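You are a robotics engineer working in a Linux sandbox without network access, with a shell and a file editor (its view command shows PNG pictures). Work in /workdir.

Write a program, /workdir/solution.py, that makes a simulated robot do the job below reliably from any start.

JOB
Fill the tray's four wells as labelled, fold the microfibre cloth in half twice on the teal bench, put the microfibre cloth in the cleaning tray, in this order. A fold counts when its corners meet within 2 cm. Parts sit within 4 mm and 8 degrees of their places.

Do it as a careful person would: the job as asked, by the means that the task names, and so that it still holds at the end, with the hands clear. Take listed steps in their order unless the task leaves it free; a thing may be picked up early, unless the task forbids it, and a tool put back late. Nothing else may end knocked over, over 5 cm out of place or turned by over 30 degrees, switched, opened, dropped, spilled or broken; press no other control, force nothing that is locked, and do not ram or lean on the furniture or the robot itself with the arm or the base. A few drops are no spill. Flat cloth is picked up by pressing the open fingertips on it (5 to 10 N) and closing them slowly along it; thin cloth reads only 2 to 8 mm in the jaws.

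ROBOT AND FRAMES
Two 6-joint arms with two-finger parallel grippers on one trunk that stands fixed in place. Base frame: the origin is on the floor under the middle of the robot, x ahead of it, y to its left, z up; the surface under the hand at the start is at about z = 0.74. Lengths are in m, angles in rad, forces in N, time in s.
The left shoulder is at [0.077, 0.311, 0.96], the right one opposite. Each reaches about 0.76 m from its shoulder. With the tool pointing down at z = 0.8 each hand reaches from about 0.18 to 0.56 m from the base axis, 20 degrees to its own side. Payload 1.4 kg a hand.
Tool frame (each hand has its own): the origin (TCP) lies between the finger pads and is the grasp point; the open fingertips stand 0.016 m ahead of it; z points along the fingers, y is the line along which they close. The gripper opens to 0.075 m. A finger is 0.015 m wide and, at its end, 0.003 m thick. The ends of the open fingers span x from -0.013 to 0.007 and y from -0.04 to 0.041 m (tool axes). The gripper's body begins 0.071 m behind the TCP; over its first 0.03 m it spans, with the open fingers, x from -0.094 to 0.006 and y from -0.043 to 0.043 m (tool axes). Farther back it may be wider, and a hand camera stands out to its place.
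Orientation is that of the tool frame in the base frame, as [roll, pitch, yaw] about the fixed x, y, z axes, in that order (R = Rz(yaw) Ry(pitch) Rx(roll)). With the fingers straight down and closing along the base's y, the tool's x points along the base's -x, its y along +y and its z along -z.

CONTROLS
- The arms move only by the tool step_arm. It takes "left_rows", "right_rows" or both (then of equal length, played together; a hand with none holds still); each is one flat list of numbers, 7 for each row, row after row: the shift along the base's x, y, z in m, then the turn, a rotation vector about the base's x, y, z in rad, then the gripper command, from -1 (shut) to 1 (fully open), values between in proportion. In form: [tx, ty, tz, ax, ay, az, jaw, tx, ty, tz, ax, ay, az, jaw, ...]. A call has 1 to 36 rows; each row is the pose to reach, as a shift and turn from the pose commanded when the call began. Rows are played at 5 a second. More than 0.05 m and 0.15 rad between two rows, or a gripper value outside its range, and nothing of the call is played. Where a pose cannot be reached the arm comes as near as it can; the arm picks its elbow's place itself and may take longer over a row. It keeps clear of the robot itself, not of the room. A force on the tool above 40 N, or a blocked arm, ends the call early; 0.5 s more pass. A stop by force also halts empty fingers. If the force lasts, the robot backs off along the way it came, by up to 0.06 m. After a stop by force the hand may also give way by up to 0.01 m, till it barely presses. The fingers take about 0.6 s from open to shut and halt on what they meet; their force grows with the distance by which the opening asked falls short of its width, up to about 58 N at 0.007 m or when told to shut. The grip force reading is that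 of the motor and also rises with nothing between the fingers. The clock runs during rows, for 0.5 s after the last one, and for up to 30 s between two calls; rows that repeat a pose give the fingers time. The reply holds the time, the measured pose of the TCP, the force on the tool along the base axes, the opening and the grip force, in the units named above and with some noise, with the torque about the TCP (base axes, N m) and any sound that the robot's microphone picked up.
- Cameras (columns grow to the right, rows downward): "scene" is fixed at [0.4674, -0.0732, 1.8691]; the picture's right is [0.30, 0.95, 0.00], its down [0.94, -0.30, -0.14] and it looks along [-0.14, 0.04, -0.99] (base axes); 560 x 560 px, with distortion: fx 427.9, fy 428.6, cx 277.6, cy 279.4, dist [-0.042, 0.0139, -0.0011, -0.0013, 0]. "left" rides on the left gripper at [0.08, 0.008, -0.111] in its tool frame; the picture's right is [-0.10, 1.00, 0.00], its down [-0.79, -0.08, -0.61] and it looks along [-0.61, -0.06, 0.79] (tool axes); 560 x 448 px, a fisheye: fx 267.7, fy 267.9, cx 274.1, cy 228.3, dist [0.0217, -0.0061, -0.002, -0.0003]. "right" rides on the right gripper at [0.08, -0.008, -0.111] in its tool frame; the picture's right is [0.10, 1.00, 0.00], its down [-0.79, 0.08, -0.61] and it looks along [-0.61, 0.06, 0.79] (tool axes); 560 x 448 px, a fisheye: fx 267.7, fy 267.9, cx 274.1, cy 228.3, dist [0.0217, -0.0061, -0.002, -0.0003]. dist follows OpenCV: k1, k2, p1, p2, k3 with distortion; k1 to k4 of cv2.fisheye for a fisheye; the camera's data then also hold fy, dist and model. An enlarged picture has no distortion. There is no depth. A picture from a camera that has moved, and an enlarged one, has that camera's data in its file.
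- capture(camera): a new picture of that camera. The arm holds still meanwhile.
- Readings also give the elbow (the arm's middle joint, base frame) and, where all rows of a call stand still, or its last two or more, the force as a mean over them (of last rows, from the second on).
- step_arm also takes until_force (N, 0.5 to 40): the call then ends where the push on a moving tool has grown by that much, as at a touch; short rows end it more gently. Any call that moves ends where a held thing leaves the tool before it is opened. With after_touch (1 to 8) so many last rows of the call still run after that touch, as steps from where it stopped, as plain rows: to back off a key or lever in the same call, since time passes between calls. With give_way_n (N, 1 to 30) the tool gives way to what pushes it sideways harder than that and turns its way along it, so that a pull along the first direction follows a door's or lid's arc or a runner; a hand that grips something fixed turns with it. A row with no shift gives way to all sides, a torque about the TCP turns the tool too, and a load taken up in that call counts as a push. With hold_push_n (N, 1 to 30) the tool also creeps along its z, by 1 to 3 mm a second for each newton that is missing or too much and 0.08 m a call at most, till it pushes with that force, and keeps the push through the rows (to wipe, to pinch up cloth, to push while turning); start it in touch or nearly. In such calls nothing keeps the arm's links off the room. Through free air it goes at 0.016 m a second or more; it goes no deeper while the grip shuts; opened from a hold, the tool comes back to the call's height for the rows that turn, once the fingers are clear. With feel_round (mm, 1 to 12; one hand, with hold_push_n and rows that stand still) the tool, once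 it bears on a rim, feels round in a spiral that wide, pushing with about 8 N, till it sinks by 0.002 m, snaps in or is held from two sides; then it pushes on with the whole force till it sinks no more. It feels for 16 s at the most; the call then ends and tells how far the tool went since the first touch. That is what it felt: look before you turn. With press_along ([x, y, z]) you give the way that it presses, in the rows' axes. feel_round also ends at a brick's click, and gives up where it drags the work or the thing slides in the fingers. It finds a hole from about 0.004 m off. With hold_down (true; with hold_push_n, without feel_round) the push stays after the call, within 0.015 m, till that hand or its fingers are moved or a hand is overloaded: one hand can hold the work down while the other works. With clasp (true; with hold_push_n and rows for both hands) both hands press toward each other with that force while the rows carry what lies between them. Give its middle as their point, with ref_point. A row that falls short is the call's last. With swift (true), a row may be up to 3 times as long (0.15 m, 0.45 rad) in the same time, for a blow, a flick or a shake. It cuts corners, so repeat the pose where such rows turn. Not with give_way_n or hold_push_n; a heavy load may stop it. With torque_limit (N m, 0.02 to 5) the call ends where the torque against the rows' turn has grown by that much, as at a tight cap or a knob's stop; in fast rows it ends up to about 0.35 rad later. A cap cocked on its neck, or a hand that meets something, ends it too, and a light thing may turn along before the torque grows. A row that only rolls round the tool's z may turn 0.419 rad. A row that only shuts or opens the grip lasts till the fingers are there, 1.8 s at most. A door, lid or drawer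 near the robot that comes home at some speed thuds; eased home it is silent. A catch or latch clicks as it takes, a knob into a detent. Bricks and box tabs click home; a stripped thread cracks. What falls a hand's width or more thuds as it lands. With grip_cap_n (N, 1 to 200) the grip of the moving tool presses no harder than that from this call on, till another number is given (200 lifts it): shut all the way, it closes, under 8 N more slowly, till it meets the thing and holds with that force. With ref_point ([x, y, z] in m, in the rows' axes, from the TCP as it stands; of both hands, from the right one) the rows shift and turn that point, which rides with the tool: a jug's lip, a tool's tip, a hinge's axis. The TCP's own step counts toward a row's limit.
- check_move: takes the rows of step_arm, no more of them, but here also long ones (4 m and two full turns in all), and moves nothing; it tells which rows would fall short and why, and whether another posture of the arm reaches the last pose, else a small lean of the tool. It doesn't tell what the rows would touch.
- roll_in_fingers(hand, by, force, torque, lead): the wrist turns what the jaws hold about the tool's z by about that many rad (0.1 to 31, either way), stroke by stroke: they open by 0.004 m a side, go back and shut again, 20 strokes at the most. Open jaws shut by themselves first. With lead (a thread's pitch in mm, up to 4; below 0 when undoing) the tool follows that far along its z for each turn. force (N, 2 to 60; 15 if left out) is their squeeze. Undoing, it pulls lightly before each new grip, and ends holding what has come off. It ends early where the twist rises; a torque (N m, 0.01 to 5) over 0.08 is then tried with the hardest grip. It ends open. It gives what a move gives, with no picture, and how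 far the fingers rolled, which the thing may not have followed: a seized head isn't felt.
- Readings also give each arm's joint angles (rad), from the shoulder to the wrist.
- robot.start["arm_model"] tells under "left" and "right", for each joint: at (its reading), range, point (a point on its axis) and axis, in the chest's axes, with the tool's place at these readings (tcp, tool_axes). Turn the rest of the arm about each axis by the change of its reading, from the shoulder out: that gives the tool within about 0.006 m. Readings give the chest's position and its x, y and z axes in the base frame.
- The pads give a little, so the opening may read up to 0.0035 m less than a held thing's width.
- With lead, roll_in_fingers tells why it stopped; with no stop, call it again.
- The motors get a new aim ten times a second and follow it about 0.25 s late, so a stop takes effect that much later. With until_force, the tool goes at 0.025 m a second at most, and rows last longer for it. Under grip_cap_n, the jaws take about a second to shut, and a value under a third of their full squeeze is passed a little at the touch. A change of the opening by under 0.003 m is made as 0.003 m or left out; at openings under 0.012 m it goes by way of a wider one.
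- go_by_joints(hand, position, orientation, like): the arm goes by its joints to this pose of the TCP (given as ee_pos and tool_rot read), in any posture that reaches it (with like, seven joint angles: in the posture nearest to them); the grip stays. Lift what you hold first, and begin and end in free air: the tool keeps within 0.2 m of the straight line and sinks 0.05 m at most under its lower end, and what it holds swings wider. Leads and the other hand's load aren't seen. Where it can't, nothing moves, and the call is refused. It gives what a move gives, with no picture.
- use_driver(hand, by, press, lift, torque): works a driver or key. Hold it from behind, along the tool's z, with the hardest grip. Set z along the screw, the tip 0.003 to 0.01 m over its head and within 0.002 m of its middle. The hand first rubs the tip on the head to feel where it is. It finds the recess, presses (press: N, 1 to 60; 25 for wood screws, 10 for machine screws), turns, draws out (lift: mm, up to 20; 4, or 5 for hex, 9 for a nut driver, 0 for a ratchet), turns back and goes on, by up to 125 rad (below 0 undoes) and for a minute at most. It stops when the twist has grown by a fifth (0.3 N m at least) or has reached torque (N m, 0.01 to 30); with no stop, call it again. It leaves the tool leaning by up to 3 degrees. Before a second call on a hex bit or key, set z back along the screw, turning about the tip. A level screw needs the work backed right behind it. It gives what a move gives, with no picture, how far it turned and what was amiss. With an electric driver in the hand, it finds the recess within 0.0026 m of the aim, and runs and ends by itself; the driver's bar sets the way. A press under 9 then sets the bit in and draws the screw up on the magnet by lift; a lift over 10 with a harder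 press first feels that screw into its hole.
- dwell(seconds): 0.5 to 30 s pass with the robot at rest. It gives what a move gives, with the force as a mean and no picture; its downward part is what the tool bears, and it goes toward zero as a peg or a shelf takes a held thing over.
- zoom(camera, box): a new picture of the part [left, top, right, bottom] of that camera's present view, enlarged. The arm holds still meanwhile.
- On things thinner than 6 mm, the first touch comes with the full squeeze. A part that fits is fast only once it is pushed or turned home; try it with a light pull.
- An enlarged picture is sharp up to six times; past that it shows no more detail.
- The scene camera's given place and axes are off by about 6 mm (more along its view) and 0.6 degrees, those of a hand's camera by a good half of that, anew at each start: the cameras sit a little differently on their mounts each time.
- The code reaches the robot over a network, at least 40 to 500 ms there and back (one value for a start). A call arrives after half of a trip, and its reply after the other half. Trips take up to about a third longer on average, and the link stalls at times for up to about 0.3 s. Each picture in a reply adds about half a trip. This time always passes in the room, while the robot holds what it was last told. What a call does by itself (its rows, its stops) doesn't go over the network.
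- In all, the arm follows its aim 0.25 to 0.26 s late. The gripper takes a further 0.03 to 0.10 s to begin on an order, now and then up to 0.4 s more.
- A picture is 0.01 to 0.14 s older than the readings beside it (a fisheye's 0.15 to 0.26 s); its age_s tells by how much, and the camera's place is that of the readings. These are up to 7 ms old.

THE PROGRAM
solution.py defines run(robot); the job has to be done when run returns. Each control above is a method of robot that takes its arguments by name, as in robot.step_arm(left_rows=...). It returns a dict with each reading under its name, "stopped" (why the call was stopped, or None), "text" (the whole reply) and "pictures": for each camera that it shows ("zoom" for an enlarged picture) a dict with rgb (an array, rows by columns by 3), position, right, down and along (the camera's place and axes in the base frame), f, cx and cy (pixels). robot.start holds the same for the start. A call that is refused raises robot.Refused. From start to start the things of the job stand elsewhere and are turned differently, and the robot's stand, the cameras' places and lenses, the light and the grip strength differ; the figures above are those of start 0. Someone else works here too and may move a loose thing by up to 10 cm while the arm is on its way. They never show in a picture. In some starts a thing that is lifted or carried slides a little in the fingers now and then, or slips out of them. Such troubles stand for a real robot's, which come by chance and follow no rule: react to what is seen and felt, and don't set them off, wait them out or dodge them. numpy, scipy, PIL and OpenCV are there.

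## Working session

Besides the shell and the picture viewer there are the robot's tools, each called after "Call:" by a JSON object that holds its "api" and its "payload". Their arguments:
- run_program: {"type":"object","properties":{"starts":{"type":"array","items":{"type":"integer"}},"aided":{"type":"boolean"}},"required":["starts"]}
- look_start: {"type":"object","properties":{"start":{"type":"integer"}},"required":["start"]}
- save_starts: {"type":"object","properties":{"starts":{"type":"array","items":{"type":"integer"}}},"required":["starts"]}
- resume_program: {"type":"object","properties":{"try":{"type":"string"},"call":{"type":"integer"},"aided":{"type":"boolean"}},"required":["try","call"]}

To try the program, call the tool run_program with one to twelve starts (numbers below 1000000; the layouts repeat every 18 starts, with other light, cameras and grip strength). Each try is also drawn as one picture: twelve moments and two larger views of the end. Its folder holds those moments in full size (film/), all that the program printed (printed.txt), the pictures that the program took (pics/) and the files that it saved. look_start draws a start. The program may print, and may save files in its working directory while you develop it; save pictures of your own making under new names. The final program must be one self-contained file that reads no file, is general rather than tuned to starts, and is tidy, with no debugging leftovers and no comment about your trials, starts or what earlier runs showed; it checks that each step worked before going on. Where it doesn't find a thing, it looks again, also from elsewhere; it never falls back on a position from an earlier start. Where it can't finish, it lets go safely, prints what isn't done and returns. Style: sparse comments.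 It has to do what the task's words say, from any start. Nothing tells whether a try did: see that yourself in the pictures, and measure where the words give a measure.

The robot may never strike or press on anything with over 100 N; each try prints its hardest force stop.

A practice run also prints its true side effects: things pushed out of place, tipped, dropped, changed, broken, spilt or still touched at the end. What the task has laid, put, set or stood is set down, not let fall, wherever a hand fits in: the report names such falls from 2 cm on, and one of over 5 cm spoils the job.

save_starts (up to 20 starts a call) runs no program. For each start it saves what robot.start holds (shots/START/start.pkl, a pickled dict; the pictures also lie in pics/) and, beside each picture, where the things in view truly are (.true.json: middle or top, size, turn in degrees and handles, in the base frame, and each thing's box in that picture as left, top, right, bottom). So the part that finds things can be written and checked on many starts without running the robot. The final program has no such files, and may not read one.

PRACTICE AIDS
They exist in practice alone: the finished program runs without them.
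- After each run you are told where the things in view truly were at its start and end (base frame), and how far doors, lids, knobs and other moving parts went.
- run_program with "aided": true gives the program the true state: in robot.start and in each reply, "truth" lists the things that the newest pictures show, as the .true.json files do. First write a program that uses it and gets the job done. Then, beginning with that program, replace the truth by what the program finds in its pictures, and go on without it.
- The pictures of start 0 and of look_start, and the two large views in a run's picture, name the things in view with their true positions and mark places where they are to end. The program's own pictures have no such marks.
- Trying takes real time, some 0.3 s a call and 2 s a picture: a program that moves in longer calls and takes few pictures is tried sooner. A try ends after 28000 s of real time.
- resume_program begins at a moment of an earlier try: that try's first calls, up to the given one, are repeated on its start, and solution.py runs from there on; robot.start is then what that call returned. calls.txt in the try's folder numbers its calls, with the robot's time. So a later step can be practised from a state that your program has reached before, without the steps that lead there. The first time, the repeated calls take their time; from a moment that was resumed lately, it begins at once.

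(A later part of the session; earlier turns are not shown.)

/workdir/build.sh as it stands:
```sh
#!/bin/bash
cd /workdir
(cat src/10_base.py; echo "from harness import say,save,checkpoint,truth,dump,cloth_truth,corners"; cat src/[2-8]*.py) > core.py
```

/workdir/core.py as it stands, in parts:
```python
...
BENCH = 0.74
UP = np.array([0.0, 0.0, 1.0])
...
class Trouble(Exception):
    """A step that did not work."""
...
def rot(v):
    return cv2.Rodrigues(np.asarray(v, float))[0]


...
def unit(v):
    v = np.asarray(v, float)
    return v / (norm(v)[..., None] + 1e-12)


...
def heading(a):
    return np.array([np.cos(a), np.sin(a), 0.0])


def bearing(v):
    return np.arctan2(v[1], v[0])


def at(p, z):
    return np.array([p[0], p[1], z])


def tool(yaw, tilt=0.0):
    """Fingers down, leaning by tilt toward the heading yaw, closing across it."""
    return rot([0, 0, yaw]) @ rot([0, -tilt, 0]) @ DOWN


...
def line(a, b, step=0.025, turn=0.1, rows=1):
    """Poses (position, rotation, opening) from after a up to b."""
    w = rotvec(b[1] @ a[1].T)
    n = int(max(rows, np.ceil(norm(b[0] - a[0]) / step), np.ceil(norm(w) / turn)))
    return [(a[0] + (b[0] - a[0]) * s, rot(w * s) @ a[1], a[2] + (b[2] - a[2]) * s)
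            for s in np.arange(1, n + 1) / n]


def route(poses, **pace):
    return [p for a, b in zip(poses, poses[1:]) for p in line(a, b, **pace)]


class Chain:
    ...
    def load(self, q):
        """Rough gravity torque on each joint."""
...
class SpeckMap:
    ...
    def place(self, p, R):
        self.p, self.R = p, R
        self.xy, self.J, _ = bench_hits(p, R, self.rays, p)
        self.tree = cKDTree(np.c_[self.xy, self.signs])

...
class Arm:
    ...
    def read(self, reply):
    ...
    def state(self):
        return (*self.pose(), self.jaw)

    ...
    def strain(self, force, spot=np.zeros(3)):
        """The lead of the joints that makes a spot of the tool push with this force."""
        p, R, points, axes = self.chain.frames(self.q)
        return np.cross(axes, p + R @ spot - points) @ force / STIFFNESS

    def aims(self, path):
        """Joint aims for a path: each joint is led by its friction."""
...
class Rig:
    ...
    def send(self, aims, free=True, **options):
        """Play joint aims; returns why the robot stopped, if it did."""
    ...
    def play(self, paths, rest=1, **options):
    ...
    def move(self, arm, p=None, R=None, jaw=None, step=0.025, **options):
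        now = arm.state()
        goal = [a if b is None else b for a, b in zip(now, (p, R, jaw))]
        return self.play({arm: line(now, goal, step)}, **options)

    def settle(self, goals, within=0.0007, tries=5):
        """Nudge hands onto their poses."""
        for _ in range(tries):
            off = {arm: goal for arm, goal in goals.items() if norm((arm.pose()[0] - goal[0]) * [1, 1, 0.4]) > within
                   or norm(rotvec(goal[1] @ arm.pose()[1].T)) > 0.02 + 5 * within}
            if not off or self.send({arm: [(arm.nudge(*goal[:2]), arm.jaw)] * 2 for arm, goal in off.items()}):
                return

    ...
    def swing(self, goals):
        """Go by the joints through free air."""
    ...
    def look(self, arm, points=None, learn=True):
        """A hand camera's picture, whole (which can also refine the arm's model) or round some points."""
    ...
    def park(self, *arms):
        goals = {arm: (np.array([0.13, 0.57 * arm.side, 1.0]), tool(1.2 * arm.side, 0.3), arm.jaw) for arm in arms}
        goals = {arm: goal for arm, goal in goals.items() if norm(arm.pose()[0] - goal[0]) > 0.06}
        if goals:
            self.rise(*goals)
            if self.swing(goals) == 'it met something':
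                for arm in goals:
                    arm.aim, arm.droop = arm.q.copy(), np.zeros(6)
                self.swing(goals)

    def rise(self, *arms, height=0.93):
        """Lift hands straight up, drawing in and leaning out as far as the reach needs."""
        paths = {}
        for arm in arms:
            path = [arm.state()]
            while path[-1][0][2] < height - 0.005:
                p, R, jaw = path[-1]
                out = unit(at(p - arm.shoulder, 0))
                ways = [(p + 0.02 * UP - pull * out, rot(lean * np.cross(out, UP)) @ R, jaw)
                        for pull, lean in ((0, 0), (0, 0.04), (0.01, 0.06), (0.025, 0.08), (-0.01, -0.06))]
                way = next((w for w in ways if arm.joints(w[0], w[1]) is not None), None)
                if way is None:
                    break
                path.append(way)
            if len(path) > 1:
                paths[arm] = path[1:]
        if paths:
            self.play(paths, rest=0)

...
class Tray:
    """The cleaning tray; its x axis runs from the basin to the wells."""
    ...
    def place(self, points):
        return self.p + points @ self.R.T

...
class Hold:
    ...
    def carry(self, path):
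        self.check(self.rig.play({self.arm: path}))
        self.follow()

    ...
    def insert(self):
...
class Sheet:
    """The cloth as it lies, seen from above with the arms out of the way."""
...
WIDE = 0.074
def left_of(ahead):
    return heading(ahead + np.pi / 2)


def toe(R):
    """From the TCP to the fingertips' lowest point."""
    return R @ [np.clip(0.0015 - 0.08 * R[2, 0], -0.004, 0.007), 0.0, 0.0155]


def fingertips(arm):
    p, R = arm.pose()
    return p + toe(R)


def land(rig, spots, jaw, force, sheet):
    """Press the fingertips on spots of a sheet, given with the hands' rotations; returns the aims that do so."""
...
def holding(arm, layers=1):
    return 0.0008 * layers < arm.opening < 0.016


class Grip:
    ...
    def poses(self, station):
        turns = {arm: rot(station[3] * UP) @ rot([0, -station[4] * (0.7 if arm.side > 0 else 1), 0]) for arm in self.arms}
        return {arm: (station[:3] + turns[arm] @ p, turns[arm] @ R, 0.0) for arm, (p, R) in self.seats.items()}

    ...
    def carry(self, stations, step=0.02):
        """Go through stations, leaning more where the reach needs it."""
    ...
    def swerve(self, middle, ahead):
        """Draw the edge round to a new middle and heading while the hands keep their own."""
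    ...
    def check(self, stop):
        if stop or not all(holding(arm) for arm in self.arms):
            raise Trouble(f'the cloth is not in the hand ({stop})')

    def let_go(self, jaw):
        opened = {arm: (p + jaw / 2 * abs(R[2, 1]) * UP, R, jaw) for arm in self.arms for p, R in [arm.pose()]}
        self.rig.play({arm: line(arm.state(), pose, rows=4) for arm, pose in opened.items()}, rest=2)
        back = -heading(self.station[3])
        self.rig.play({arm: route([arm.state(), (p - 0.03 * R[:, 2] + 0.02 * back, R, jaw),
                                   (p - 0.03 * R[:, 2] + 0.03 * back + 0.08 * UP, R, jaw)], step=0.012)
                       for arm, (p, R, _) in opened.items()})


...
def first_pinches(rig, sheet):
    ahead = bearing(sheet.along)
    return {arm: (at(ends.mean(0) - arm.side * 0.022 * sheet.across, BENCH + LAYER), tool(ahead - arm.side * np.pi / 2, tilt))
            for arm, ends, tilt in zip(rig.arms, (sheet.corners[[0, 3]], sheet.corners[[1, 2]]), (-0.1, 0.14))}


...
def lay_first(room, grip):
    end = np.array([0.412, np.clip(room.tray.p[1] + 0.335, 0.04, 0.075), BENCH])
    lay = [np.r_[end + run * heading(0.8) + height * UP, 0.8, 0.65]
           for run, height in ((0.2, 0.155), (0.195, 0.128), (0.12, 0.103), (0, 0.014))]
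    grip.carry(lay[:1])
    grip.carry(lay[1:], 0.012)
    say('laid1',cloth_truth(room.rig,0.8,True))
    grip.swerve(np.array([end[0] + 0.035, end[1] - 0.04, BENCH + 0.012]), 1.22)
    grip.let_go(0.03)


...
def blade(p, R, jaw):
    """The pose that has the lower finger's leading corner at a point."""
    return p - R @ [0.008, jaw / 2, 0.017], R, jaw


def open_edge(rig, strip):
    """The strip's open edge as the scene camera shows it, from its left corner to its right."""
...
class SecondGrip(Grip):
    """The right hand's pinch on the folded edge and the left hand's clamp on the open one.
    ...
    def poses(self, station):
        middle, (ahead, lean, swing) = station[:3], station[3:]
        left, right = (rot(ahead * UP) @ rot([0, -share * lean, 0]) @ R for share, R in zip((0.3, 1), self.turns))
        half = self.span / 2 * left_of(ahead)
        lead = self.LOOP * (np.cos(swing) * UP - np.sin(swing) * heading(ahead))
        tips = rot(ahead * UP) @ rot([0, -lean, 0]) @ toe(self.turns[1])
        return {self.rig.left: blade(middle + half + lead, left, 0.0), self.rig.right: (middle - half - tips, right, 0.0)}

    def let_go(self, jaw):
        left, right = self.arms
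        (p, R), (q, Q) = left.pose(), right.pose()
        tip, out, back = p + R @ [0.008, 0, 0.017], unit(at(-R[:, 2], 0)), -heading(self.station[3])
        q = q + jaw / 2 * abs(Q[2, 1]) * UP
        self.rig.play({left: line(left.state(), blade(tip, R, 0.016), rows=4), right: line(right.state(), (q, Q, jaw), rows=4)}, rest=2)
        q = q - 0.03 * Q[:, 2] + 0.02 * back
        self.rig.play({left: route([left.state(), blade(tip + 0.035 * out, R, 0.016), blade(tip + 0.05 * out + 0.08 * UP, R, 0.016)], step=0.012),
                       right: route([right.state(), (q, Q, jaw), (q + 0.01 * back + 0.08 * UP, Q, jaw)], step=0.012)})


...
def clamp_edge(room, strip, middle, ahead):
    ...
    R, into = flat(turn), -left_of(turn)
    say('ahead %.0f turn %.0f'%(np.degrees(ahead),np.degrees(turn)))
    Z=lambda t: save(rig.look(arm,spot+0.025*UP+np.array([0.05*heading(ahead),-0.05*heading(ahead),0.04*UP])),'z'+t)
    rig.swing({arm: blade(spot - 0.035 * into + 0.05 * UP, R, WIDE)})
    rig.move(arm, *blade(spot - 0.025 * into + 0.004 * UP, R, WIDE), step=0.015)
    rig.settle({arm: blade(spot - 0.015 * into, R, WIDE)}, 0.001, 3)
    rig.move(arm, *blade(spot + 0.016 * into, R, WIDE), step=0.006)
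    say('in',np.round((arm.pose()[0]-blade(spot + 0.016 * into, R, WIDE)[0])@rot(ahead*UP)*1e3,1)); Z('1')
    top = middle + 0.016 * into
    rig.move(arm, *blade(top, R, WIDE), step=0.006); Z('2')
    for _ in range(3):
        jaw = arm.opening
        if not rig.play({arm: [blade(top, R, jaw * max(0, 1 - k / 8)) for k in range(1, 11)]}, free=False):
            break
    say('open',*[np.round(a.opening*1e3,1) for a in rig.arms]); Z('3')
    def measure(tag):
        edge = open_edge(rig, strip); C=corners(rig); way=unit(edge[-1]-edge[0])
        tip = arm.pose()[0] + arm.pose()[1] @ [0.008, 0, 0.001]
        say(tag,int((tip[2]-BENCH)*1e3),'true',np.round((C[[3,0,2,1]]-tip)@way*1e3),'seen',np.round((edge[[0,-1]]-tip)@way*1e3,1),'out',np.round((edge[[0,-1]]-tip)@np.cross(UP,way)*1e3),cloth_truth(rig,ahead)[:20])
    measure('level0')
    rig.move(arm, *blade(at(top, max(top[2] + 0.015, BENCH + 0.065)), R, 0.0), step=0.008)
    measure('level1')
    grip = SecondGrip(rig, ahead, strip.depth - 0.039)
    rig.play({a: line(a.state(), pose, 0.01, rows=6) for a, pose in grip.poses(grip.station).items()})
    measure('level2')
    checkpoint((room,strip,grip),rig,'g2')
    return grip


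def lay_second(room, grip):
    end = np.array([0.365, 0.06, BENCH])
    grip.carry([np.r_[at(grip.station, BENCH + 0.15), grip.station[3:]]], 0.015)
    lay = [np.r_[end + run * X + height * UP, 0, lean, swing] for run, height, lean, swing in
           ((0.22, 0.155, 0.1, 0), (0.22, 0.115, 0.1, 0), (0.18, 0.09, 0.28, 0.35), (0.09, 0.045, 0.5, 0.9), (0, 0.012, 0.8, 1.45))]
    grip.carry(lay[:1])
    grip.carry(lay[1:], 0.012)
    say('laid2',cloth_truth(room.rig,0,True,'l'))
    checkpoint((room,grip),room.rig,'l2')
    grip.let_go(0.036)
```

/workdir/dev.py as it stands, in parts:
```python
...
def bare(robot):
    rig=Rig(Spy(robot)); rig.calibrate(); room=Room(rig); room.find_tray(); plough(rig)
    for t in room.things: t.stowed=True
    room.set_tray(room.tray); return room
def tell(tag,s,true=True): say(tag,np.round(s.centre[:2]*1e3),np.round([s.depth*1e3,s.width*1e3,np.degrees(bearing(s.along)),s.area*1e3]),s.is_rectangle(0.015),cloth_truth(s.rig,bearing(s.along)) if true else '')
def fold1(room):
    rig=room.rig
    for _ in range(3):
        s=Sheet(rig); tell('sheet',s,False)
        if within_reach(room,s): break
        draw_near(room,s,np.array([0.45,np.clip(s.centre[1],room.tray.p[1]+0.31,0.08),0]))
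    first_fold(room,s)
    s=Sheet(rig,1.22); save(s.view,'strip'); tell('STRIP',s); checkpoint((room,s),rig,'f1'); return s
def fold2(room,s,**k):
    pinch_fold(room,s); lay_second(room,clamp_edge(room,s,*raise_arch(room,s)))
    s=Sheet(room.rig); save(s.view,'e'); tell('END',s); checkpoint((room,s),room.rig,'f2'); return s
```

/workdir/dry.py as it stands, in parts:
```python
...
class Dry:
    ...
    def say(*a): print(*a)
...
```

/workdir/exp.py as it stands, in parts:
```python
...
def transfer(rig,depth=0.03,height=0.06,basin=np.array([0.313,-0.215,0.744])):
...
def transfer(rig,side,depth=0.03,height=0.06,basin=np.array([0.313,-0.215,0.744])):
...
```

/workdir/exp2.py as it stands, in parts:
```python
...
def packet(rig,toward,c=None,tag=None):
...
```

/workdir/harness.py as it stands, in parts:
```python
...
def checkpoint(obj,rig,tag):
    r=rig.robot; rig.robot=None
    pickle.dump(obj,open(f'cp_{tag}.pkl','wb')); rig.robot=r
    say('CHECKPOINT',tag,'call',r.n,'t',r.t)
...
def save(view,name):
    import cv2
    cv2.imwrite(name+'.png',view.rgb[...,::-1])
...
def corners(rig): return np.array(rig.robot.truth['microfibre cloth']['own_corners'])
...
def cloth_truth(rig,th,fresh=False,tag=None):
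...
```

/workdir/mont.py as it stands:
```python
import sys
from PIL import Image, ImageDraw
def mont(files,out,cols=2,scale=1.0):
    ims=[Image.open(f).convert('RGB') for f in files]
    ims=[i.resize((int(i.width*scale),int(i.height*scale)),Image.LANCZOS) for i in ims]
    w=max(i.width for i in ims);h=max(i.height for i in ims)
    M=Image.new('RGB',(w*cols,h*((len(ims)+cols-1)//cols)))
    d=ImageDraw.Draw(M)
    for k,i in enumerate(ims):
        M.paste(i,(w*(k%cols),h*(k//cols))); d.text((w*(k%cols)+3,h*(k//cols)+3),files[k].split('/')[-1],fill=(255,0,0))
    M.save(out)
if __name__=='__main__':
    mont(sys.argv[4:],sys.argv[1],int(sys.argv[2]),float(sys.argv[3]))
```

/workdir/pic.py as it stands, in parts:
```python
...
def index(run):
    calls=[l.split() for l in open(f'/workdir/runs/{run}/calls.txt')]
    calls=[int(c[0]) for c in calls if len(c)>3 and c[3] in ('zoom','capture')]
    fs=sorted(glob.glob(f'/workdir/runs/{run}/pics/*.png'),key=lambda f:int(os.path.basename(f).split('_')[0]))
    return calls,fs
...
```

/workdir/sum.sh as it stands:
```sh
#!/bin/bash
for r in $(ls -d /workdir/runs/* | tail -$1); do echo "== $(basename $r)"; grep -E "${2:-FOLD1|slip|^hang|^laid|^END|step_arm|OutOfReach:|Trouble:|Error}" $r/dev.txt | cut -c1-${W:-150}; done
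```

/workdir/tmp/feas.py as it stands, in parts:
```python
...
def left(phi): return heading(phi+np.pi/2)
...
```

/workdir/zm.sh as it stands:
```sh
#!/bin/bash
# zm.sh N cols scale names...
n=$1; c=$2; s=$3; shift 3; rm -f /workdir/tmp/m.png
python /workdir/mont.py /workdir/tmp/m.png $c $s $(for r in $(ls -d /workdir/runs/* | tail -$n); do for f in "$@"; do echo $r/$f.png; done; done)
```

```bash
cd /workdir; W=135 ./sum.sh 10 "^arch|^ahead|^open|^level|^laid2|Error|Trouble:|Reach:|out of reach|force on"; ./zm.sh 10 6 0.42 z1 z3 l
```

```text
== 149_start307
arch 0.05 length 320 sep 275 middle -3.1 31 clear 20 max 277 pairs  4  3 
ahead -22 turn -10
open 2.8 4.6
level0 48 true [-125. -128.  140.  138.] seen [-126.   140.2] out [-22. -22.] max 267 pairs  3  3 
level1 73 true [-125. -127.  136.  134.] seen [-126.2  136.4] out [-17. -17.] max 262 pairs  3  3 
level2 86 true [-117. -119.  124.  122.] seen [-117.3  125.3] out [4. 4.] max 242 pairs  3  2 
laid2 max 45 pairs 12  1 along [-20  20  20 -19] across [13 -8 -7  1] up [2 1 2 1] mid [455 151]
== 149_start310
arch 0.05 length 318 sep 286 middle -0.7 19 clear 14 max 287 pairs  6  3 
ahead -20 turn -6
open 2.6 3.7
level0 34 true [-137. -143.  143.  140.] seen [-141.5  144.2] out [-25. -25.] max 285 pairs  6  4 
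level1 69 true [-132. -137.  138.  135.] seen [-135.9  139.5] out [-17. -17.] max 274 pairs  4  3 
level2 81 true [-125. -130.  130.  127.] seen [-129.2  131.5] out [-4. -4.] max 260 pairs  5  4 
laid2 max 20 pairs 15  4 along [  2   6   7 -13] across [ 1  4 -1 -4] up [1 2 4 1] mid [474 146]
== 149_start318
arch 0.05 length 320 sep 300 middle 2.0 7 clear 6 max 302 pairs  8 57 
arch 0.06 length 321 sep 295 middle 2.7 5 clear 4 max 296 pairs  8 55 
arch 0.07 length 322 sep 286 middle 2.6 11 clear 10 max 288 pairs  9 53 
arch 0.08 length 322 sep 274 middle 1.2 20 clear 18 max 276 pairs  8 50 
ahead -13 turn -11
open 2.6 4.6
level0 37 true [-118. -125.  136.   90.] seen [-123.9  136.3] out [-54. -54.] max 261 pairs  7 50 
level1 70 true [-106. -114.  127.   91.] seen [-112.6  127.8] out [-46. -46.] max 241 pairs  7 44 
level2 123 true [-70. -75.  73.  59.] seen [-74.5  72.1] out [5. 5.] max 148 pairs  6 17 
laid2 max 43 pairs 25 17 along [ 21 -13  -5  -4] across [-14   5  21 -12] up [1 1 2 1] mid [447 145]
== 149_start319
arch 0.05 length 320 sep 283 middle -10.4 14 clear 8 max 284 pairs  4  4 
arch 0.06 length 319 sep 267 middle -11.7 27 clear 19 max 268 pairs  3  4 
ahead -23 turn -11
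open 2.3 3.7
level0 51 true [-108. -111.  139.  139.] seen [-109.7  139.9] out [-19. -19.] max 249 pairs  4  4 
level1 74 true [-106. -108.  138.  137.] seen [-107.4  137.5] out [-17. -17.] max 245 pairs  3  2 
level2 103 true [-88. -90. 114. 114.] seen [-89.8 115.2] out [11. 11.] max 204 pairs  3  2 
laid2 max 42 pairs 10  6 along [-13  20  14 -21] across [ 12 -10  -7   5] up [2 1 2 1] mid [448 163]
   [110 step_arm t=214.6] ["left hand out of reach, approached as far as the arm can: row 5 (row 5: the arm would meet the robot's body
   [111 step_arm t=215.5] ["left hand out of reach, approached as far as the arm can: row 1 (row 1: the arm would meet the robot's body
== 149_start320
arch 0.05 length 318 sep 280 middle -0.8 30 clear 22 max 282 pairs  5  5 
ahead -20 turn -12
open 2.6 3.3
level0 47 true [-131. -135.  141.  138.] seen [-133.2  141.8] out [-22. -22.] max 276 pairs  4  5 
level1 70 true [-127. -131.  138.  135.] seen [-129.2  138.5] out [-16. -16.] max 268 pairs  4  4 
level2 85 true [-121. -124.  128.  125.] seen [-123.   128.6] out [-1. -1.] max 251 pairs  4  4 
laid2 max 27 pairs 19  3 along [  1   7   9 -18] across [ 1 -2 -2  2] up [1 1 4 1] mid [467 158]
== 149_start321
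   [41 step_arm t=71.2] ["left hand out of reach, approached as far as the arm can: row 10 (row 10: the arm would meet the robot's body
   [43 step_arm t=77.8] ['stopped in row 6 (left hand): the force on the tool passed its limit at 40 N (the readings are from after the
   [82 step_arm t=196.6] ['left hand out of reach, approached as far as the arm can: row 2 (row 2: the arm would meet the other arm; sh
arch 0.05 length 322 sep 277 middle -2.5 32 clear 23 max 278 pairs  5  2 
ahead -20 turn -11
open 2.7 4.4
level0 46 true [-127. -131.  139.  139.] seen [-130.4  140.9] out [-26. -26.] max 270 pairs  5  2 
level1 71 true [-126. -130.  135.  133.] seen [-130.2  135.8] out [-23. -23.] max 265 pairs  5  1 
level2 75 true [-117. -122.  122.  121.] seen [-120.9  123.5] out [-3. -3.] max 243 pairs  5  2 
laid2 max 24 pairs 24  4 along [  8   3   7 -17] across [ 0  2  0 -1] up [1 2 3 1] mid [454 157]
== 149_start324
arch 0.05 length 312 sep 281 middle -9.7 11 clear 6 max 282 pairs  3  2 
arch 0.06 length 314 sep 270 middle -9.2 23 clear 16 max 271 pairs  4  2 
ahead -22 turn -11
open 2.6 6.2
level0 39 true [-122. -125.  140.  140.] seen [-123.7  141.3] out [-24. -24.] max 265 pairs  4  1 
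level1 65 true [-121. -124.  133.  132.] seen [-123.1  134.3] out [-21. -21.] max 257 pairs  4  2 
level2 100 true [-103. -106.  111.  108.] seen [-104.4  111.6] out [9. 9.] max 216 pairs  4  8 
laid2 max 16 pairs 12 14 along [  5   4 -10   0] across [ 5  2  1 -7] up [2 5 6 1] mid [464 152]
== 149_start326
core.Trouble: the tray is not to be seen
== 149_start332
arch 0.05 length 317 sep 285 middle -3.9 21 clear 13 max 286 pairs  5  2 
arch 0.06 length 322 sep 275 middle -2.8 31 clear 26 max 277 pairs  4  2 
ahead -21 turn -6
open 2.5 5.0
level0 44 true [-128. -131.  137.  137.] seen [-129.4  138.3] out [-30. -30.] max 267 pairs  4  2 
level1 67 true [-123. -126.  130.  130.] seen [-123.9  131.6] out [-25. -25.] max 255 pairs  4  2 
level2 104 true [-100. -103.  104.  103.] seen [-100.9  105.6] out [12. 12.] max 206 pairs  4  4 
laid2 max 16 pairs 13  4 along [ 4  1  0 -4] across [ 2  2  6 -9] up [2 4 6 1] mid [458 160]
== 149_start334
   [62 step_arm t=144.2] ['left hand out of reach, approached as far as the arm can: row 1 (row 1: the arm would meet the other arm; sh
   [65 step_arm t=151.0] ['left hand out of reach, approached as far as the arm can: row 1 (row 1: the arm would meet the other arm; sh
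   [68 step_arm t=153.8] ['right hand out of reach, approached as far as the arm can: row 1 (row 1: the arm would meet the other arm; s
   [70 step_arm t=155.4] ['right hand out of reach, approached as far as the arm can: row 1 (row 1: the arm would meet the other arm; s
   [71 step_arm t=156.4] ['right hand out of reach, approached as far as the arm can: row 1 (row 1: the arm would meet the other arm; s
   [73 step_arm t=158.0] ['right hand out of reach, approached as far as the arm can: row 1 (row 1: the arm would meet the other arm; s
   [74 step_arm t=159.2] ['right hand out of reach, approached as far as the arm can: row 1 (row 1: the arm would meet the other arm; s
   [75 step_arm t=160.4] ['right hand out of reach, approached as far as the arm can: row 1 (row 1: the arm would meet the other arm; s
   [76 step_arm t=161.5] ['right hand out of reach, approached as far as the arm can: row 1 (row 1: the arm would meet the other arm; s
   [77 step_arm t=162.6] ['right hand out of reach, approached as far as the arm can: row 1 (row 1: the arm would meet the other arm; s
   [78 step_arm t=163.6] ['right hand out of reach, approached as far as the arm can: row 1 (row 1: the arm would meet the other arm; s
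   [80 step_arm t=165.7] ['left hand out of reach, approached as far as the arm can: row 1 (row 1: the arm would meet the other arm; sh
core.Trouble: the fingers missed the clothTraceback (most recent call last):
  File "/workdir/mont.py", line 13, in <module>
    mont(sys.argv[4:],sys.argv[1],int(sys.argv[2]),float(sys.argv[3]))
    ~~~~^^^^^^^^^^^^^^^^^^^^^^^^^^^^^^^^^^^^^^^^^^^^^^^^^^^^^^^^^^^^^^
  File "/workdir/mont.py", line 4, in mont
    ims=[Image.open(f).convert('RGB') for f in files]
         ~~~~~~~~~~^^^
    fp = builtins.open(filename, "rb")
FileNotFoundError: [Errno 2] No such file or directory: '/workdir/runs/149_start326/z1.png'
```

View /workdir/tmp/m.png

```text
The path /workdir/tmp/m.png does not exist. Please provide a valid path.
```

```bash
cd /workdir; python mont.py tmp/m.png 6 0.42 $(for s in 307 310 318 319 320 321 324 332; do for f in z1 z3 l; do echo runs/149_start$s/$f.png; done; done); grep -E "^laid1|^STRIP|^pinched" runs/149_start318/dev.txt | cut -c1-170; cut -c1-250 runs/149_start334/dev.txt | sed -n 3,14p; sed -n 56,68p runs/149_start334/calls.txt | cut -c1-200
```

```text
pinched 3.3 3.6
laid1 max 321 pairs  8 67 along [ 11 -37  14  12] across [ 152 -126 -170  144] up [1 1 1 3] mid [484 128]
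STRIP [459.  48.] [130. 310.  69.  44.] False max 321 pairs  6 71 along [ 17 -42  11  15] across [ 150 -124 -171  144] up [1 1 1 3] mid [470 100]
pinched 7.6 max 309 pairs  8 60 along [  6 -25  15   4] across [ 145 -118 -164  137] up [1 1 1 3] mid [462  79]
landed [ 1.9 -1.3  0.3] [-1.5  0.5  0.5]
pinched 3.2 2.7
CHECKPOINT h1 call 57 t 126.3
laid1 max 321 pairs  4  4 along [ 2 -4 -1  2] across [ 161 -157 -160  157] up [1 1 3 3] mid [500 158]
   [62 step_arm t=144.2] ['left hand out of reach, approached as far as the arm can: row 1 (row 1: the arm would meet the other arm; short by 0.003 m and 0.0 rad)']
   [65 step_arm t=151.0] ['left hand out of reach, approached as far as the arm can: row 1 (row 1: the arm would meet the other arm; short by 0.012 m and 0.035 rad)', 'right hand out of reach, approached as far as the arm can: row 1 (row 1: the arm w
STRIP [467.  81.] [124. 314.  70.  41.] True max 319 pairs  3  4 along [ 4 -5 -1  2] across [ 159 -157 -160  158] up [1 1 3 3] mid [488 138]
CHECKPOINT f1 call 67 t 151.0
   [68 step_arm t=153.8] ['right hand out of reach, approached as far as the arm can: row 1 (row 1: the arm would meet the other arm; short by 0.012 m and 0.087 rad)']
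   [70 step_arm t=155.4] ['right hand out of reach, approached as far as the arm can: row 1 (row 1: the arm would meet the other arm; short by 0.038 m and 0.122 rad)']
   [71 step_arm t=156.4] ['right hand out of reach, approached as far as the arm can: row 1 (row 1: the arm would meet the other arm; short by 0.015 m and 0.07 rad)']
   [73 step_arm t=158.0] ['right hand out of reach, approached as far as the arm can: row 1 (row 1: the arm would meet the other arm; short by 0.006 m and 0.035 rad)']
56 122.3 s step_arm
57 126.3 s step_arm
58 130.6 s step_arm
59 136.8 s step_arm
60 137.2 s zoom
61 142.6 s step_arm
62 144.2 s step_arm
63 148.0 s step_arm
64 149.9 s step_arm
65 151.0 s step_arm
66 151.5 s capture
67 152.0 s zoom
68 153.8 s step_arm
```

View /workdir/tmp/m.png

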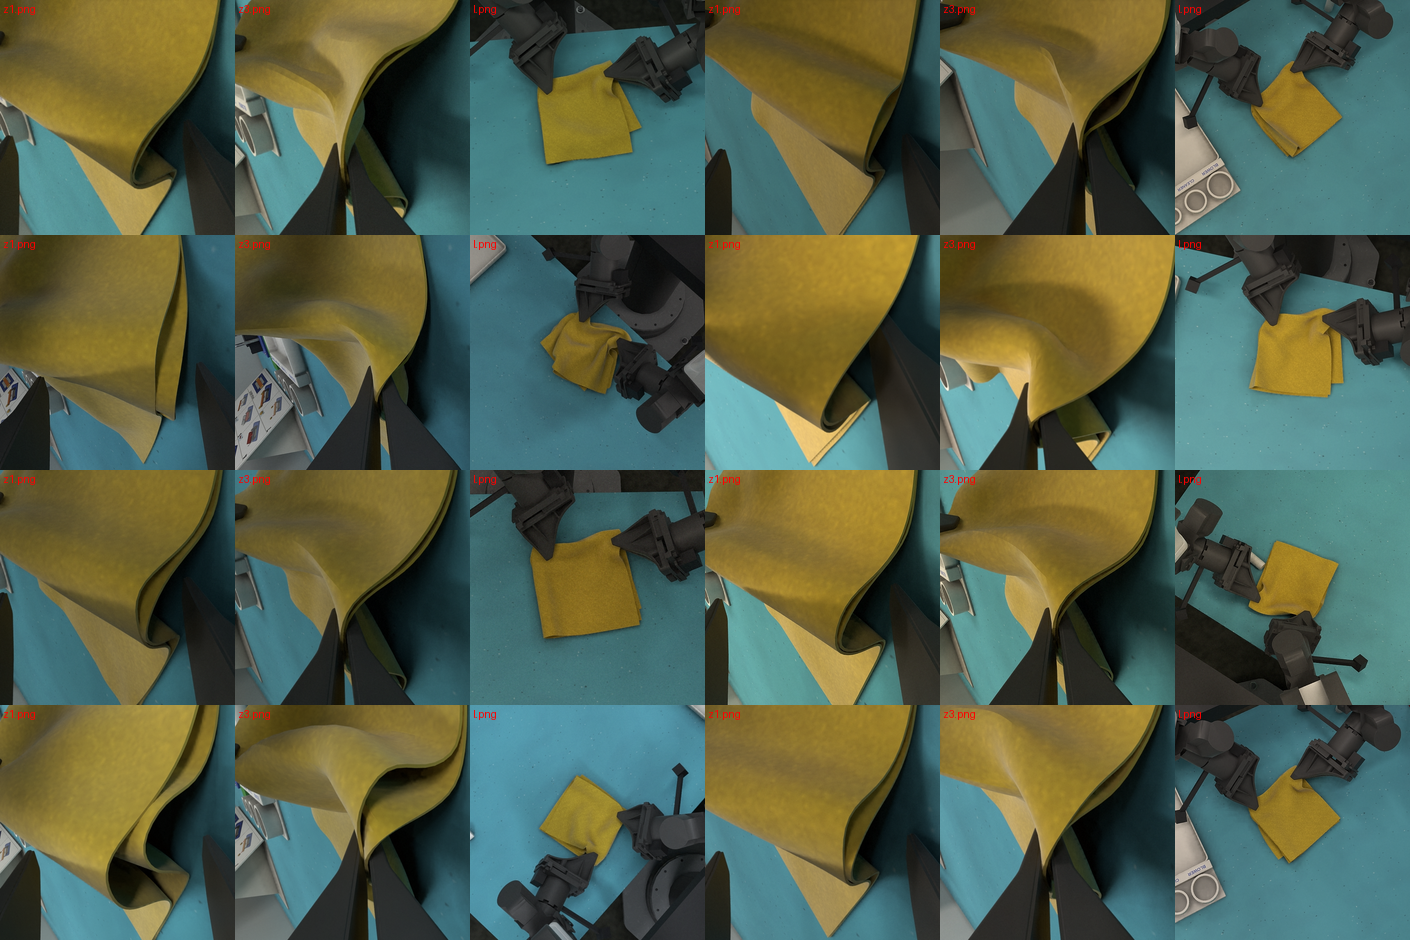

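```bash
cd /workdir; python mont.py tmp/m.png 4 0.62 runs/149_start307/l.png runs/149_start319/l.png runs/149_start321/l.png runs/149_start332/l.png runs/149_start307/e.png runs/149_start319/e.png runs/149_start321/e.png runs/149_start332/e.png runs/149_start318/strip.png runs/149_start334/strip.png $(ls runs/149_start326/pics/*scene*.png | tail -1) $(ls runs/149_start326/pics/*zoom*.png | tail -1); ls runs/149_start326/pics/ | tail -8; cat runs/149_start326/dev.txt | head -5 | cut -c1-200; grep -h "^END" runs/149_start{307,319,321,332}/dev.txt | cut -c1-170; sed -n 10p runs/149_start334/dev.txt; sed -n 7,8p runs/149_start334/dev.txt
```

```text
035_right.json
035_right.png
040_scene.json
040_scene.png
041_scene.json
041_scene.png
042_scene.json
042_scene.png
Traceback (most recent call last):
  File "/workdir/harness.py", line 52, in run
    try: f(robot)
         ~^^^^^^^
  File "solution.py", line 5, in run
END [400.  68.] [164. 142.   6.  24.] True max 46 pairs 13  2 along [-20  20  20 -20] across [15 -9 -8  2] up [3 1 3 1] mid [456 152]
END [392.  74.] [165. 142.  13.  25.] True max 42 pairs  9  5 along [-12  17  13 -19] across [ 15 -14 -10   8] up [2 1 2 1] mid [444 164]
END [395.  74.] [161. 139.  13.  23.] True max 24 pairs 24  4 along [  7   3   7 -17] across [-1  1 -2  2] up [1 2 3 1] mid [453 158]
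END [399.  84.] [157. 143.  11.  23.] True max 16 pairs 13  4 along [ 4  2  1 -6] across [ 1  1  6 -8] up [2 4 6 1] mid [458 160]
CHECKPOINT f1 call 67 t 151.0
   [62 step_arm t=144.2] ['left hand out of reach, approached as far as the arm can: row 1 (row 1: the arm would meet the other arm; short by 0.003 m and 0.0 rad)']
   [65 step_arm t=151.0] ['left hand out of reach, approached as far as the arm can: row 1 (row 1: the arm would meet the other arm; short by 0.012 m and 0.035 rad)', 'right hand out of reach, approached as far as the arm can: row 1 (row 1: the arm would meet the other arm; short by 0.02 m and 0.07 rad)']
```

View /workdir/tmp/m.png

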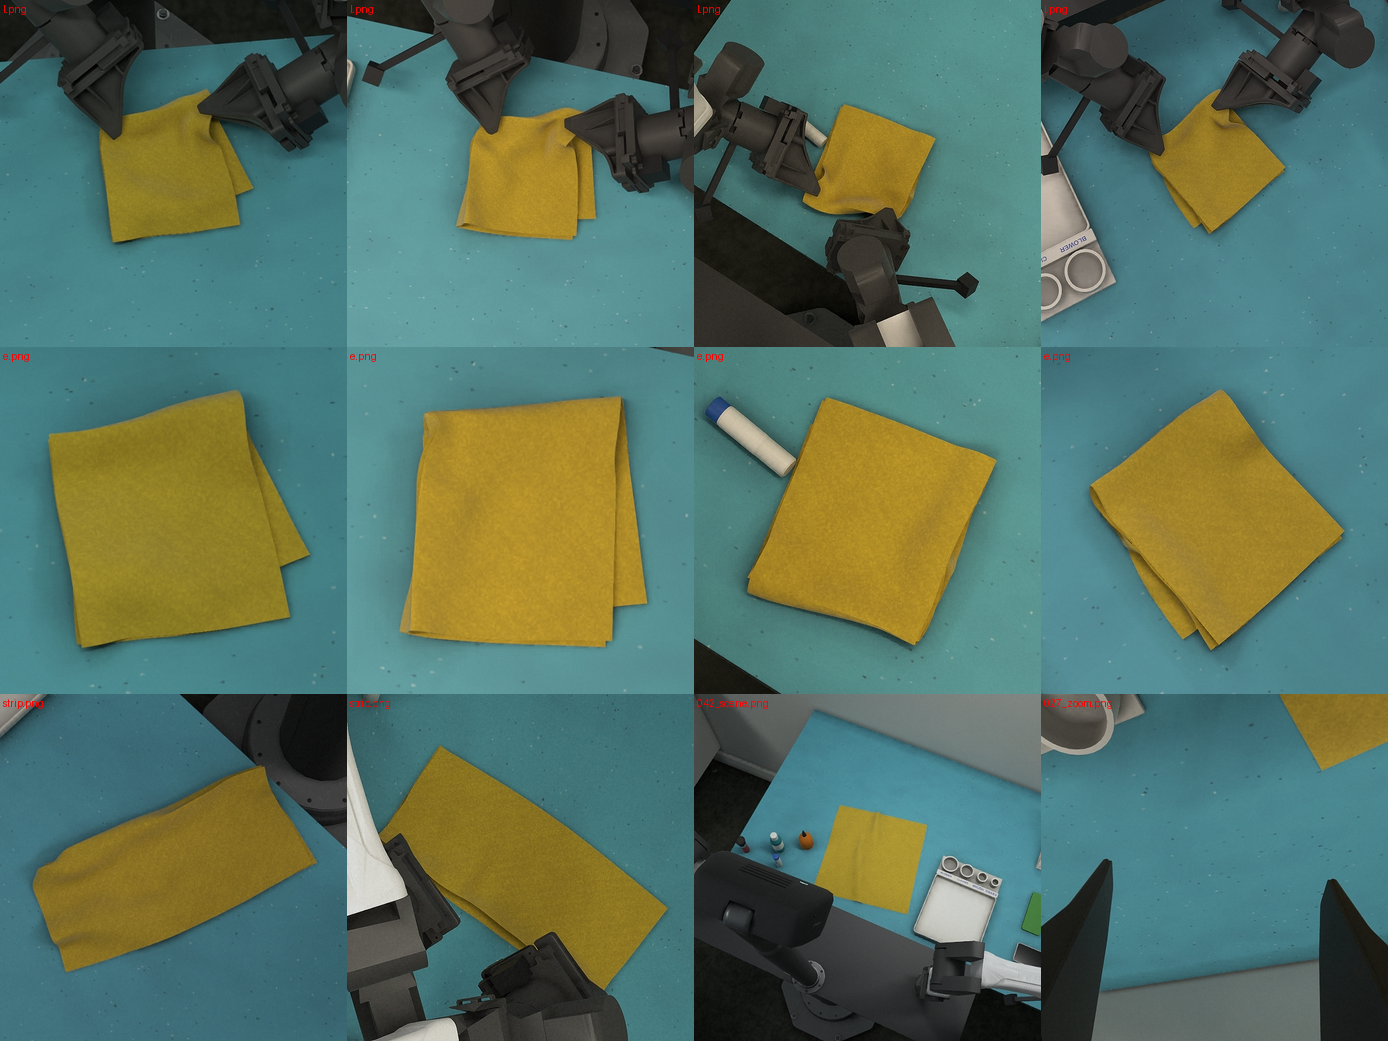

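```bash
cd /workdir
python - <<'E'
s=open('src/30_arm.py').read()
old=s[s.index("            if self.swing(goals) == 'it met something':"):s.index("    def rise(")]
new='''            for _ in range(3):
                stop = self.swing(goals)
                if not stop:
                    break
                for arm in goals:
                    arm.aim = arm.q.copy()
                    arm.droop *= stop != 'it met something'
                self.send({arm: [(arm.aim - [0.3, 0, 0, 0, 0, 0] * np.array(s), arm.jaw) for s in (0.3, 0.6, 1)] for arm in goals})

'''
s=s.replace(old,new)
open('src/30_arm.py','w').write(s)

s=open('src/70_fold.py').read()
s=s.replace("(-0.1, 0.14))}","(-0.03, 0.14))}").replace("grip.swerve(np.array([end[0] + 0.035, end[1] - 0.04, BENCH + 0.012]), 1.22)","grip.swerve(np.array([end[0] + 0.04, end[1] - 0.04, BENCH + 0.012]), 1.19)")
s=s.replace("""        if stop or not all(holding(arm) for arm in self.arms):
            raise Trouble(f'the cloth is not in the hand ({stop})')""","""        if stop and stop != 'out of reach':
            raise Trouble(stop)
        if not all(holding(arm) for arm in self.arms):
            raise Trouble('the cloth is not in the hand')""")
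s=s.replace("""        self.rig.play({arm: line(arm.state(), pose, rows=4) for arm, pose in opened.items()}, rest=2)
        back = -heading(self.station[3])
        self.rig.play({arm: route([arm.state(), (p - 0.03 * R[:, 2] + 0.02 * back, R, jaw),
                                   (p - 0.03 * R[:, 2] + 0.03 * back + 0.08 * UP, R, jaw)], step=0.012)
""","""        if self.rig.play({arm: line(arm.state(), pose, rows=4) for arm, pose in opened.items()}, rest=2):
            self.rig.grip({arm: jaw for arm in self.arms})
        back = -heading(self.station[3])
        self.rig.play({arm: route([arm.state(), (p - 0.03 * R[:, 2] + 0.02 * back, R, jaw),
                                   (p - 0.03 * R[:, 2] + 0.02 * back + 0.04 * arm.side * Y * (arm.side > 0) + 0.08 * UP, R, jaw)], step=0.012)
""")
s=s.replace("tip, out, back = p + R @ [0.008, 0, 0.017], unit(at(-R[:, 2], 0)), -heading(self.station[3])","tip, out, back = p + R @ [0.008, 0, 0.017], left_of(self.station[3] - 0.1), -heading(self.station[3])")
a=s.index("    top = middle + 0.016 * into"); b=s.index("def lay_second")
s=s[:a]+'''    top = middle + 0.016 * into
    for attempt in range(4):
        rig.move(arm, *blade(top, R, WIDE), step=0.006)
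        for _ in range(3):
            jaw = arm.opening
            if not rig.play({arm: [blade(top, R, jaw * max(0, 1 - k / 8)) for k in range(1, 11)]}, free=False):
                break
        say('open',*[np.round(a.opening*1e3,1) for a in rig.arms]); Z('3')
        raised = at(top, max(top[2] + 0.015, BENCH + 0.06))
        rig.move(arm, *blade(raised, R, 0.0), step=0.008)
        edge = open_edge(rig, strip); C=corners(rig)
        way, tip = unit(edge[-1] - edge[0]), arm.pose()[0] + arm.pose()[1] @ [0.008, 0, 0.001]
        off = ((edge[0] + edge[-1]) / 2 - tip) @ way - 0.003
        say('level',int((tip[2]-BENCH)*1e3),'true',np.round((C[[3,0,2,1]]-tip)@way*1e3),'seen',np.round((edge[[0,-1]]-tip)@way*1e3,1),'off %.1f'%(off*1e3),cloth_truth(rig,ahead)[:20])
        if abs(off) < 0.003 or attempt == 3:
            break
        low = at(raised, BENCH + 0.0055)
        rig.play({arm: line(arm.state(), blade(raised, R, WIDE), rows=5) + line(blade(raised, R, WIDE), blade(low, R, WIDE), 0.008)})
        rig.settle({arm: blade(low + off * way, R, WIDE)}, 0.001, 3); Z('2')
        top = raised + off * way - 0.012 * UP
    grip = SecondGrip(rig, ahead, strip.depth - 0.039)
    rig.play({a: line(a.state(), pose, 0.01, rows=6) for a, pose in grip.poses(grip.station).items()})
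    checkpoint((room,strip,grip),rig,'g2')
    return grip


def lay_second(room, grip):
    end = np.array([0.365, 0.06, BENCH])
    grip.carry([np.r_[at(grip.station, BENCH + 0.15), grip.station[3:]]], 0.015)
    lay = [np.r_[end + run * X + height * UP, 0, lean, swing] for run, height, lean, swing in
           ((0.22, 0.155, 0.1, 0), (0.22, 0.135, 0.1, 0), (0.14, 0.11, 0.25, 0.2), (0.07, 0.056, 0.5, 0.8), (0, 0.012, 0.8, 1.45))]
    grip.carry(lay[:2])
    cloth_truth(room.rig,0,True); p,R=room.rig.left.pose(); say('hang',np.round((corners(room.rig)-p-R@[0.008,0,0.001])*1e3).astype(int).T.tolist(),np.round((corners(room.rig)[:,2]-BENCH)*1e3))
    grip.carry(lay[2:], 0.012)
    say('laid2',cloth_truth(room.rig,0,True,'l'))
    checkpoint((room,grip),room.rig,'l2')
    grip.let_go(0.036)


def take_packet(room, packet, roll=0.003):
    """Pin the packet near its right side with one finger and shove that side against it with the other."""
    rig, arm = room.rig, room.rig.right
    offsets = (packet.points - packet.centre) @ np.array([packet.along, packet.across]).T
    side = offsets[np.abs(offsets[:, 0]) < 0.012, 1].min()
    pin = at(packet.centre + (side + 0.025) * packet.across, BENCH + 0.004)

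    def pose(jaw):
        R = rot(bearing(packet.along) * UP) @ rot([np.arctan2(roll, max(jaw, 0.012)), 0, 0]) @ tool(0, 0.2)
        return pin - toe(R) - jaw / 2 * R[:, 1], R, jaw

    p, R, jaw = pose(0.032)
    land(rig, {arm: (p + toe(R), R)}, jaw, 6, packet)
    Z=lambda t: save(rig.look(arm,pin+0.01*UP+np.array([0.04*packet.across,-0.05*packet.across,0.03*UP])),'p'+t)
    Z('1')
    push = arm.strain(-6 * UP)
    for _ in range(4):
        path = [pose(max(0.0, arm.opening - 0.003 * k)) for k in range(1, int(arm.opening / 0.003) + 5)]
        if not rig.send({arm: [(aim + push, jaw) for aim, jaw in arm.aims(path)]}, free=False):
            break
    Z('2')
    say('took',round(arm.opening*1e3,1),cloth_truth(rig,bearing(packet.along),True))


def drag_into_tray(room):
    rig, arm, tray = room.rig, room.rig.right, room.tray
    start, R = fingertips(arm), arm.pose()[1]
    turned = tool(bearing(tray.R[:, 0]), 0.1)
    sway = np.clip(0.3 * (tray.place(Tray.BASIN) - start) @ tray.R[:, 0], -0.025, 0.025)
    stations = [start + 0.025 * UP - 0.015 * Y] + [tray.place(Tray.BASIN + step) for step in
                ([sway, 0.125, 0.045], [0.6 * sway, 0.06, 0.04], [0, -0.025, 0.018], [0, -0.058, 0.006])]
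    turns = [R, turned, turned, turned, turned]
    path = [(p - toe(Q), Q, 0.0) for p, Q in zip(stations, turns)]
    stop = rig.play({arm: route([arm.state()] + path[:3], step=0.012)})
    say('rim',stop,cloth_truth(rig,0,True,'t1'))
    stop = rig.play({arm: route([arm.state()] + path[3:], step=0.012)})
    say('intray',stop,round(arm.opening*1e3,1),cloth_truth(rig,0,True))
    p, R = arm.pose()
    opened = p - 0.008 * R[:, 1], R, 0.028
    rig.play({arm: line(arm.state(), opened, rows=4)}, rest=2)
    rig.play({arm: line(opened, (opened[0] + 0.06 * UP, R, 0.028), 0.01)})
'''
open('src/70_fold.py','w').write(s)
s=open('dev.py').read()
s+='''def transfer(room,s,**k):
    take_packet(room,s,**k); drag_into_tray(room)
    s=Sheet(room.rig); save(s.view,'t2'); tell('TRAY',s); say('basin',np.round(room.tray.place(Tray.BASIN)[:2]*1e3))
'''
open('dev.py','w').write(s)
E
grep -n "^X\b\|^Y\b\|X, Y" src/*.py | head -3; ./build.sh; python - <<'E'
import sys,pickle; sys.path.insert(0,'/workdir')
from core import *
room,s=pickle.load(open('/workdir/runs/149_start310/cp_f2.pkl','rb'))
for a in room.rig.arms:
    print(a.chain.limits.T, a.chain.axes[0]); q=a.q.copy(); p0=a.chain.pose(q)[0]; q[0]-=0.3; print(p0,a.chain.pose(q)[0])
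R=rot([0.1,0,0])@tool(0,0.2); print(R[:,1])
E
cat > solution.py <<'E'
import sys; sys.path.insert(0,'/workdir')
from dev import *
@guarded
def run(robot):
    room,s=load(robot,'149','f2'); Sheet.check_unmoved=lambda s:None
    take_packet(room,s); drag_into_tray(room)
E
for r in 307 310 318 324; do echo == $r; python dry.py 149_start$r zoom -1 2>&1 | tail -3 | cut -c1-150; done
```

```text
src/45_things.py:3:X, Y = np.eye(3)[:2]
src/45_things.py:43:        level = np.vstack([shifts(0.01, X, Y), shifts(0.0005, UP)])
src/45_things.py:45:            return self.fit(view, shifts(span, X, Y), level)
[[-2.5831 -1.5359  0.0349 -1.5359  0.0349 -2.0595]
 [ 3.0194  2.0595  3.0543  1.5359  3.1067  2.0595]] [ 0.  0. -1.]
[0.1331 0.5636 0.9979] [0.052  0.5734 0.9979]
[[-2.5831 -1.5359  0.0349 -1.5359  0.0349 -2.0595]
 [ 3.0194  2.0595  3.0543  1.5359  3.1067  2.0595]] [0. 0. 1.]
[ 0.1317 -0.5645  0.9966] [ 0.0503 -0.5739  0.9966]
[0.     0.995  0.0998]
== 307
took 4.0 max  0 pairs  0  0 along [0 0 0 0] across [0 0 0 0] up [1 1 1 1] mid [330  80]
rim None max  0 pairs  0  0 along [0 0 0 0] across [0 0 0 0] up [1 1 1 1] mid [330  80]
intray None 4.0 max  0 pairs  0  0 along [0 0 0 0] across [0 0 0 0] up [1 1 1 1] mid [330  80]
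== 310
took 4.0 max  0 pairs  0  0 along [0 0 0 0] across [0 0 0 0] up [1 1 1 1] mid [330  80]
rim None max  0 pairs  0  0 along [0 0 0 0] across [0 0 0 0] up [1 1 1 1] mid [330  80]
intray None 4.0 max  0 pairs  0  0 along [0 0 0 0] across [0 0 0 0] up [1 1 1 1] mid [330  80]
== 318
took 4.0 max  0 pairs  0  0 along [0 0 0 0] across [0 0 0 0] up [1 1 1 1] mid [330  80]
rim None max  0 pairs  0  0 along [0 0 0 0] across [0 0 0 0] up [1 1 1 1] mid [330  80]
intray None 4.0 max  0 pairs  0  0 along [0 0 0 0] across [0 0 0 0] up [1 1 1 1] mid [330  80]
== 324
took 4.0 max  0 pairs  0  0 along [0 0 0 0] across [0 0 0 0] up [1 1 1 1] mid [330  80]
rim None max  0 pairs  0  0 along [0 0 0 0] across [0 0 0 0] up [1 1 1 1] mid [330  80]
intray None 4.0 max  0 pairs  0  0 along [0 0 0 0] across [0 0 0 0] up [1 1 1 1] mid [330  80]
```

```bash
cd /workdir; cat > solution.py <<'E'
import sys; sys.path.insert(0,'/workdir')
from dev import *
@guarded
def run(robot):
    room=bare(robot); transfer(room,fold2(room,fold1(room)))
E
```

```text
(no output)
```

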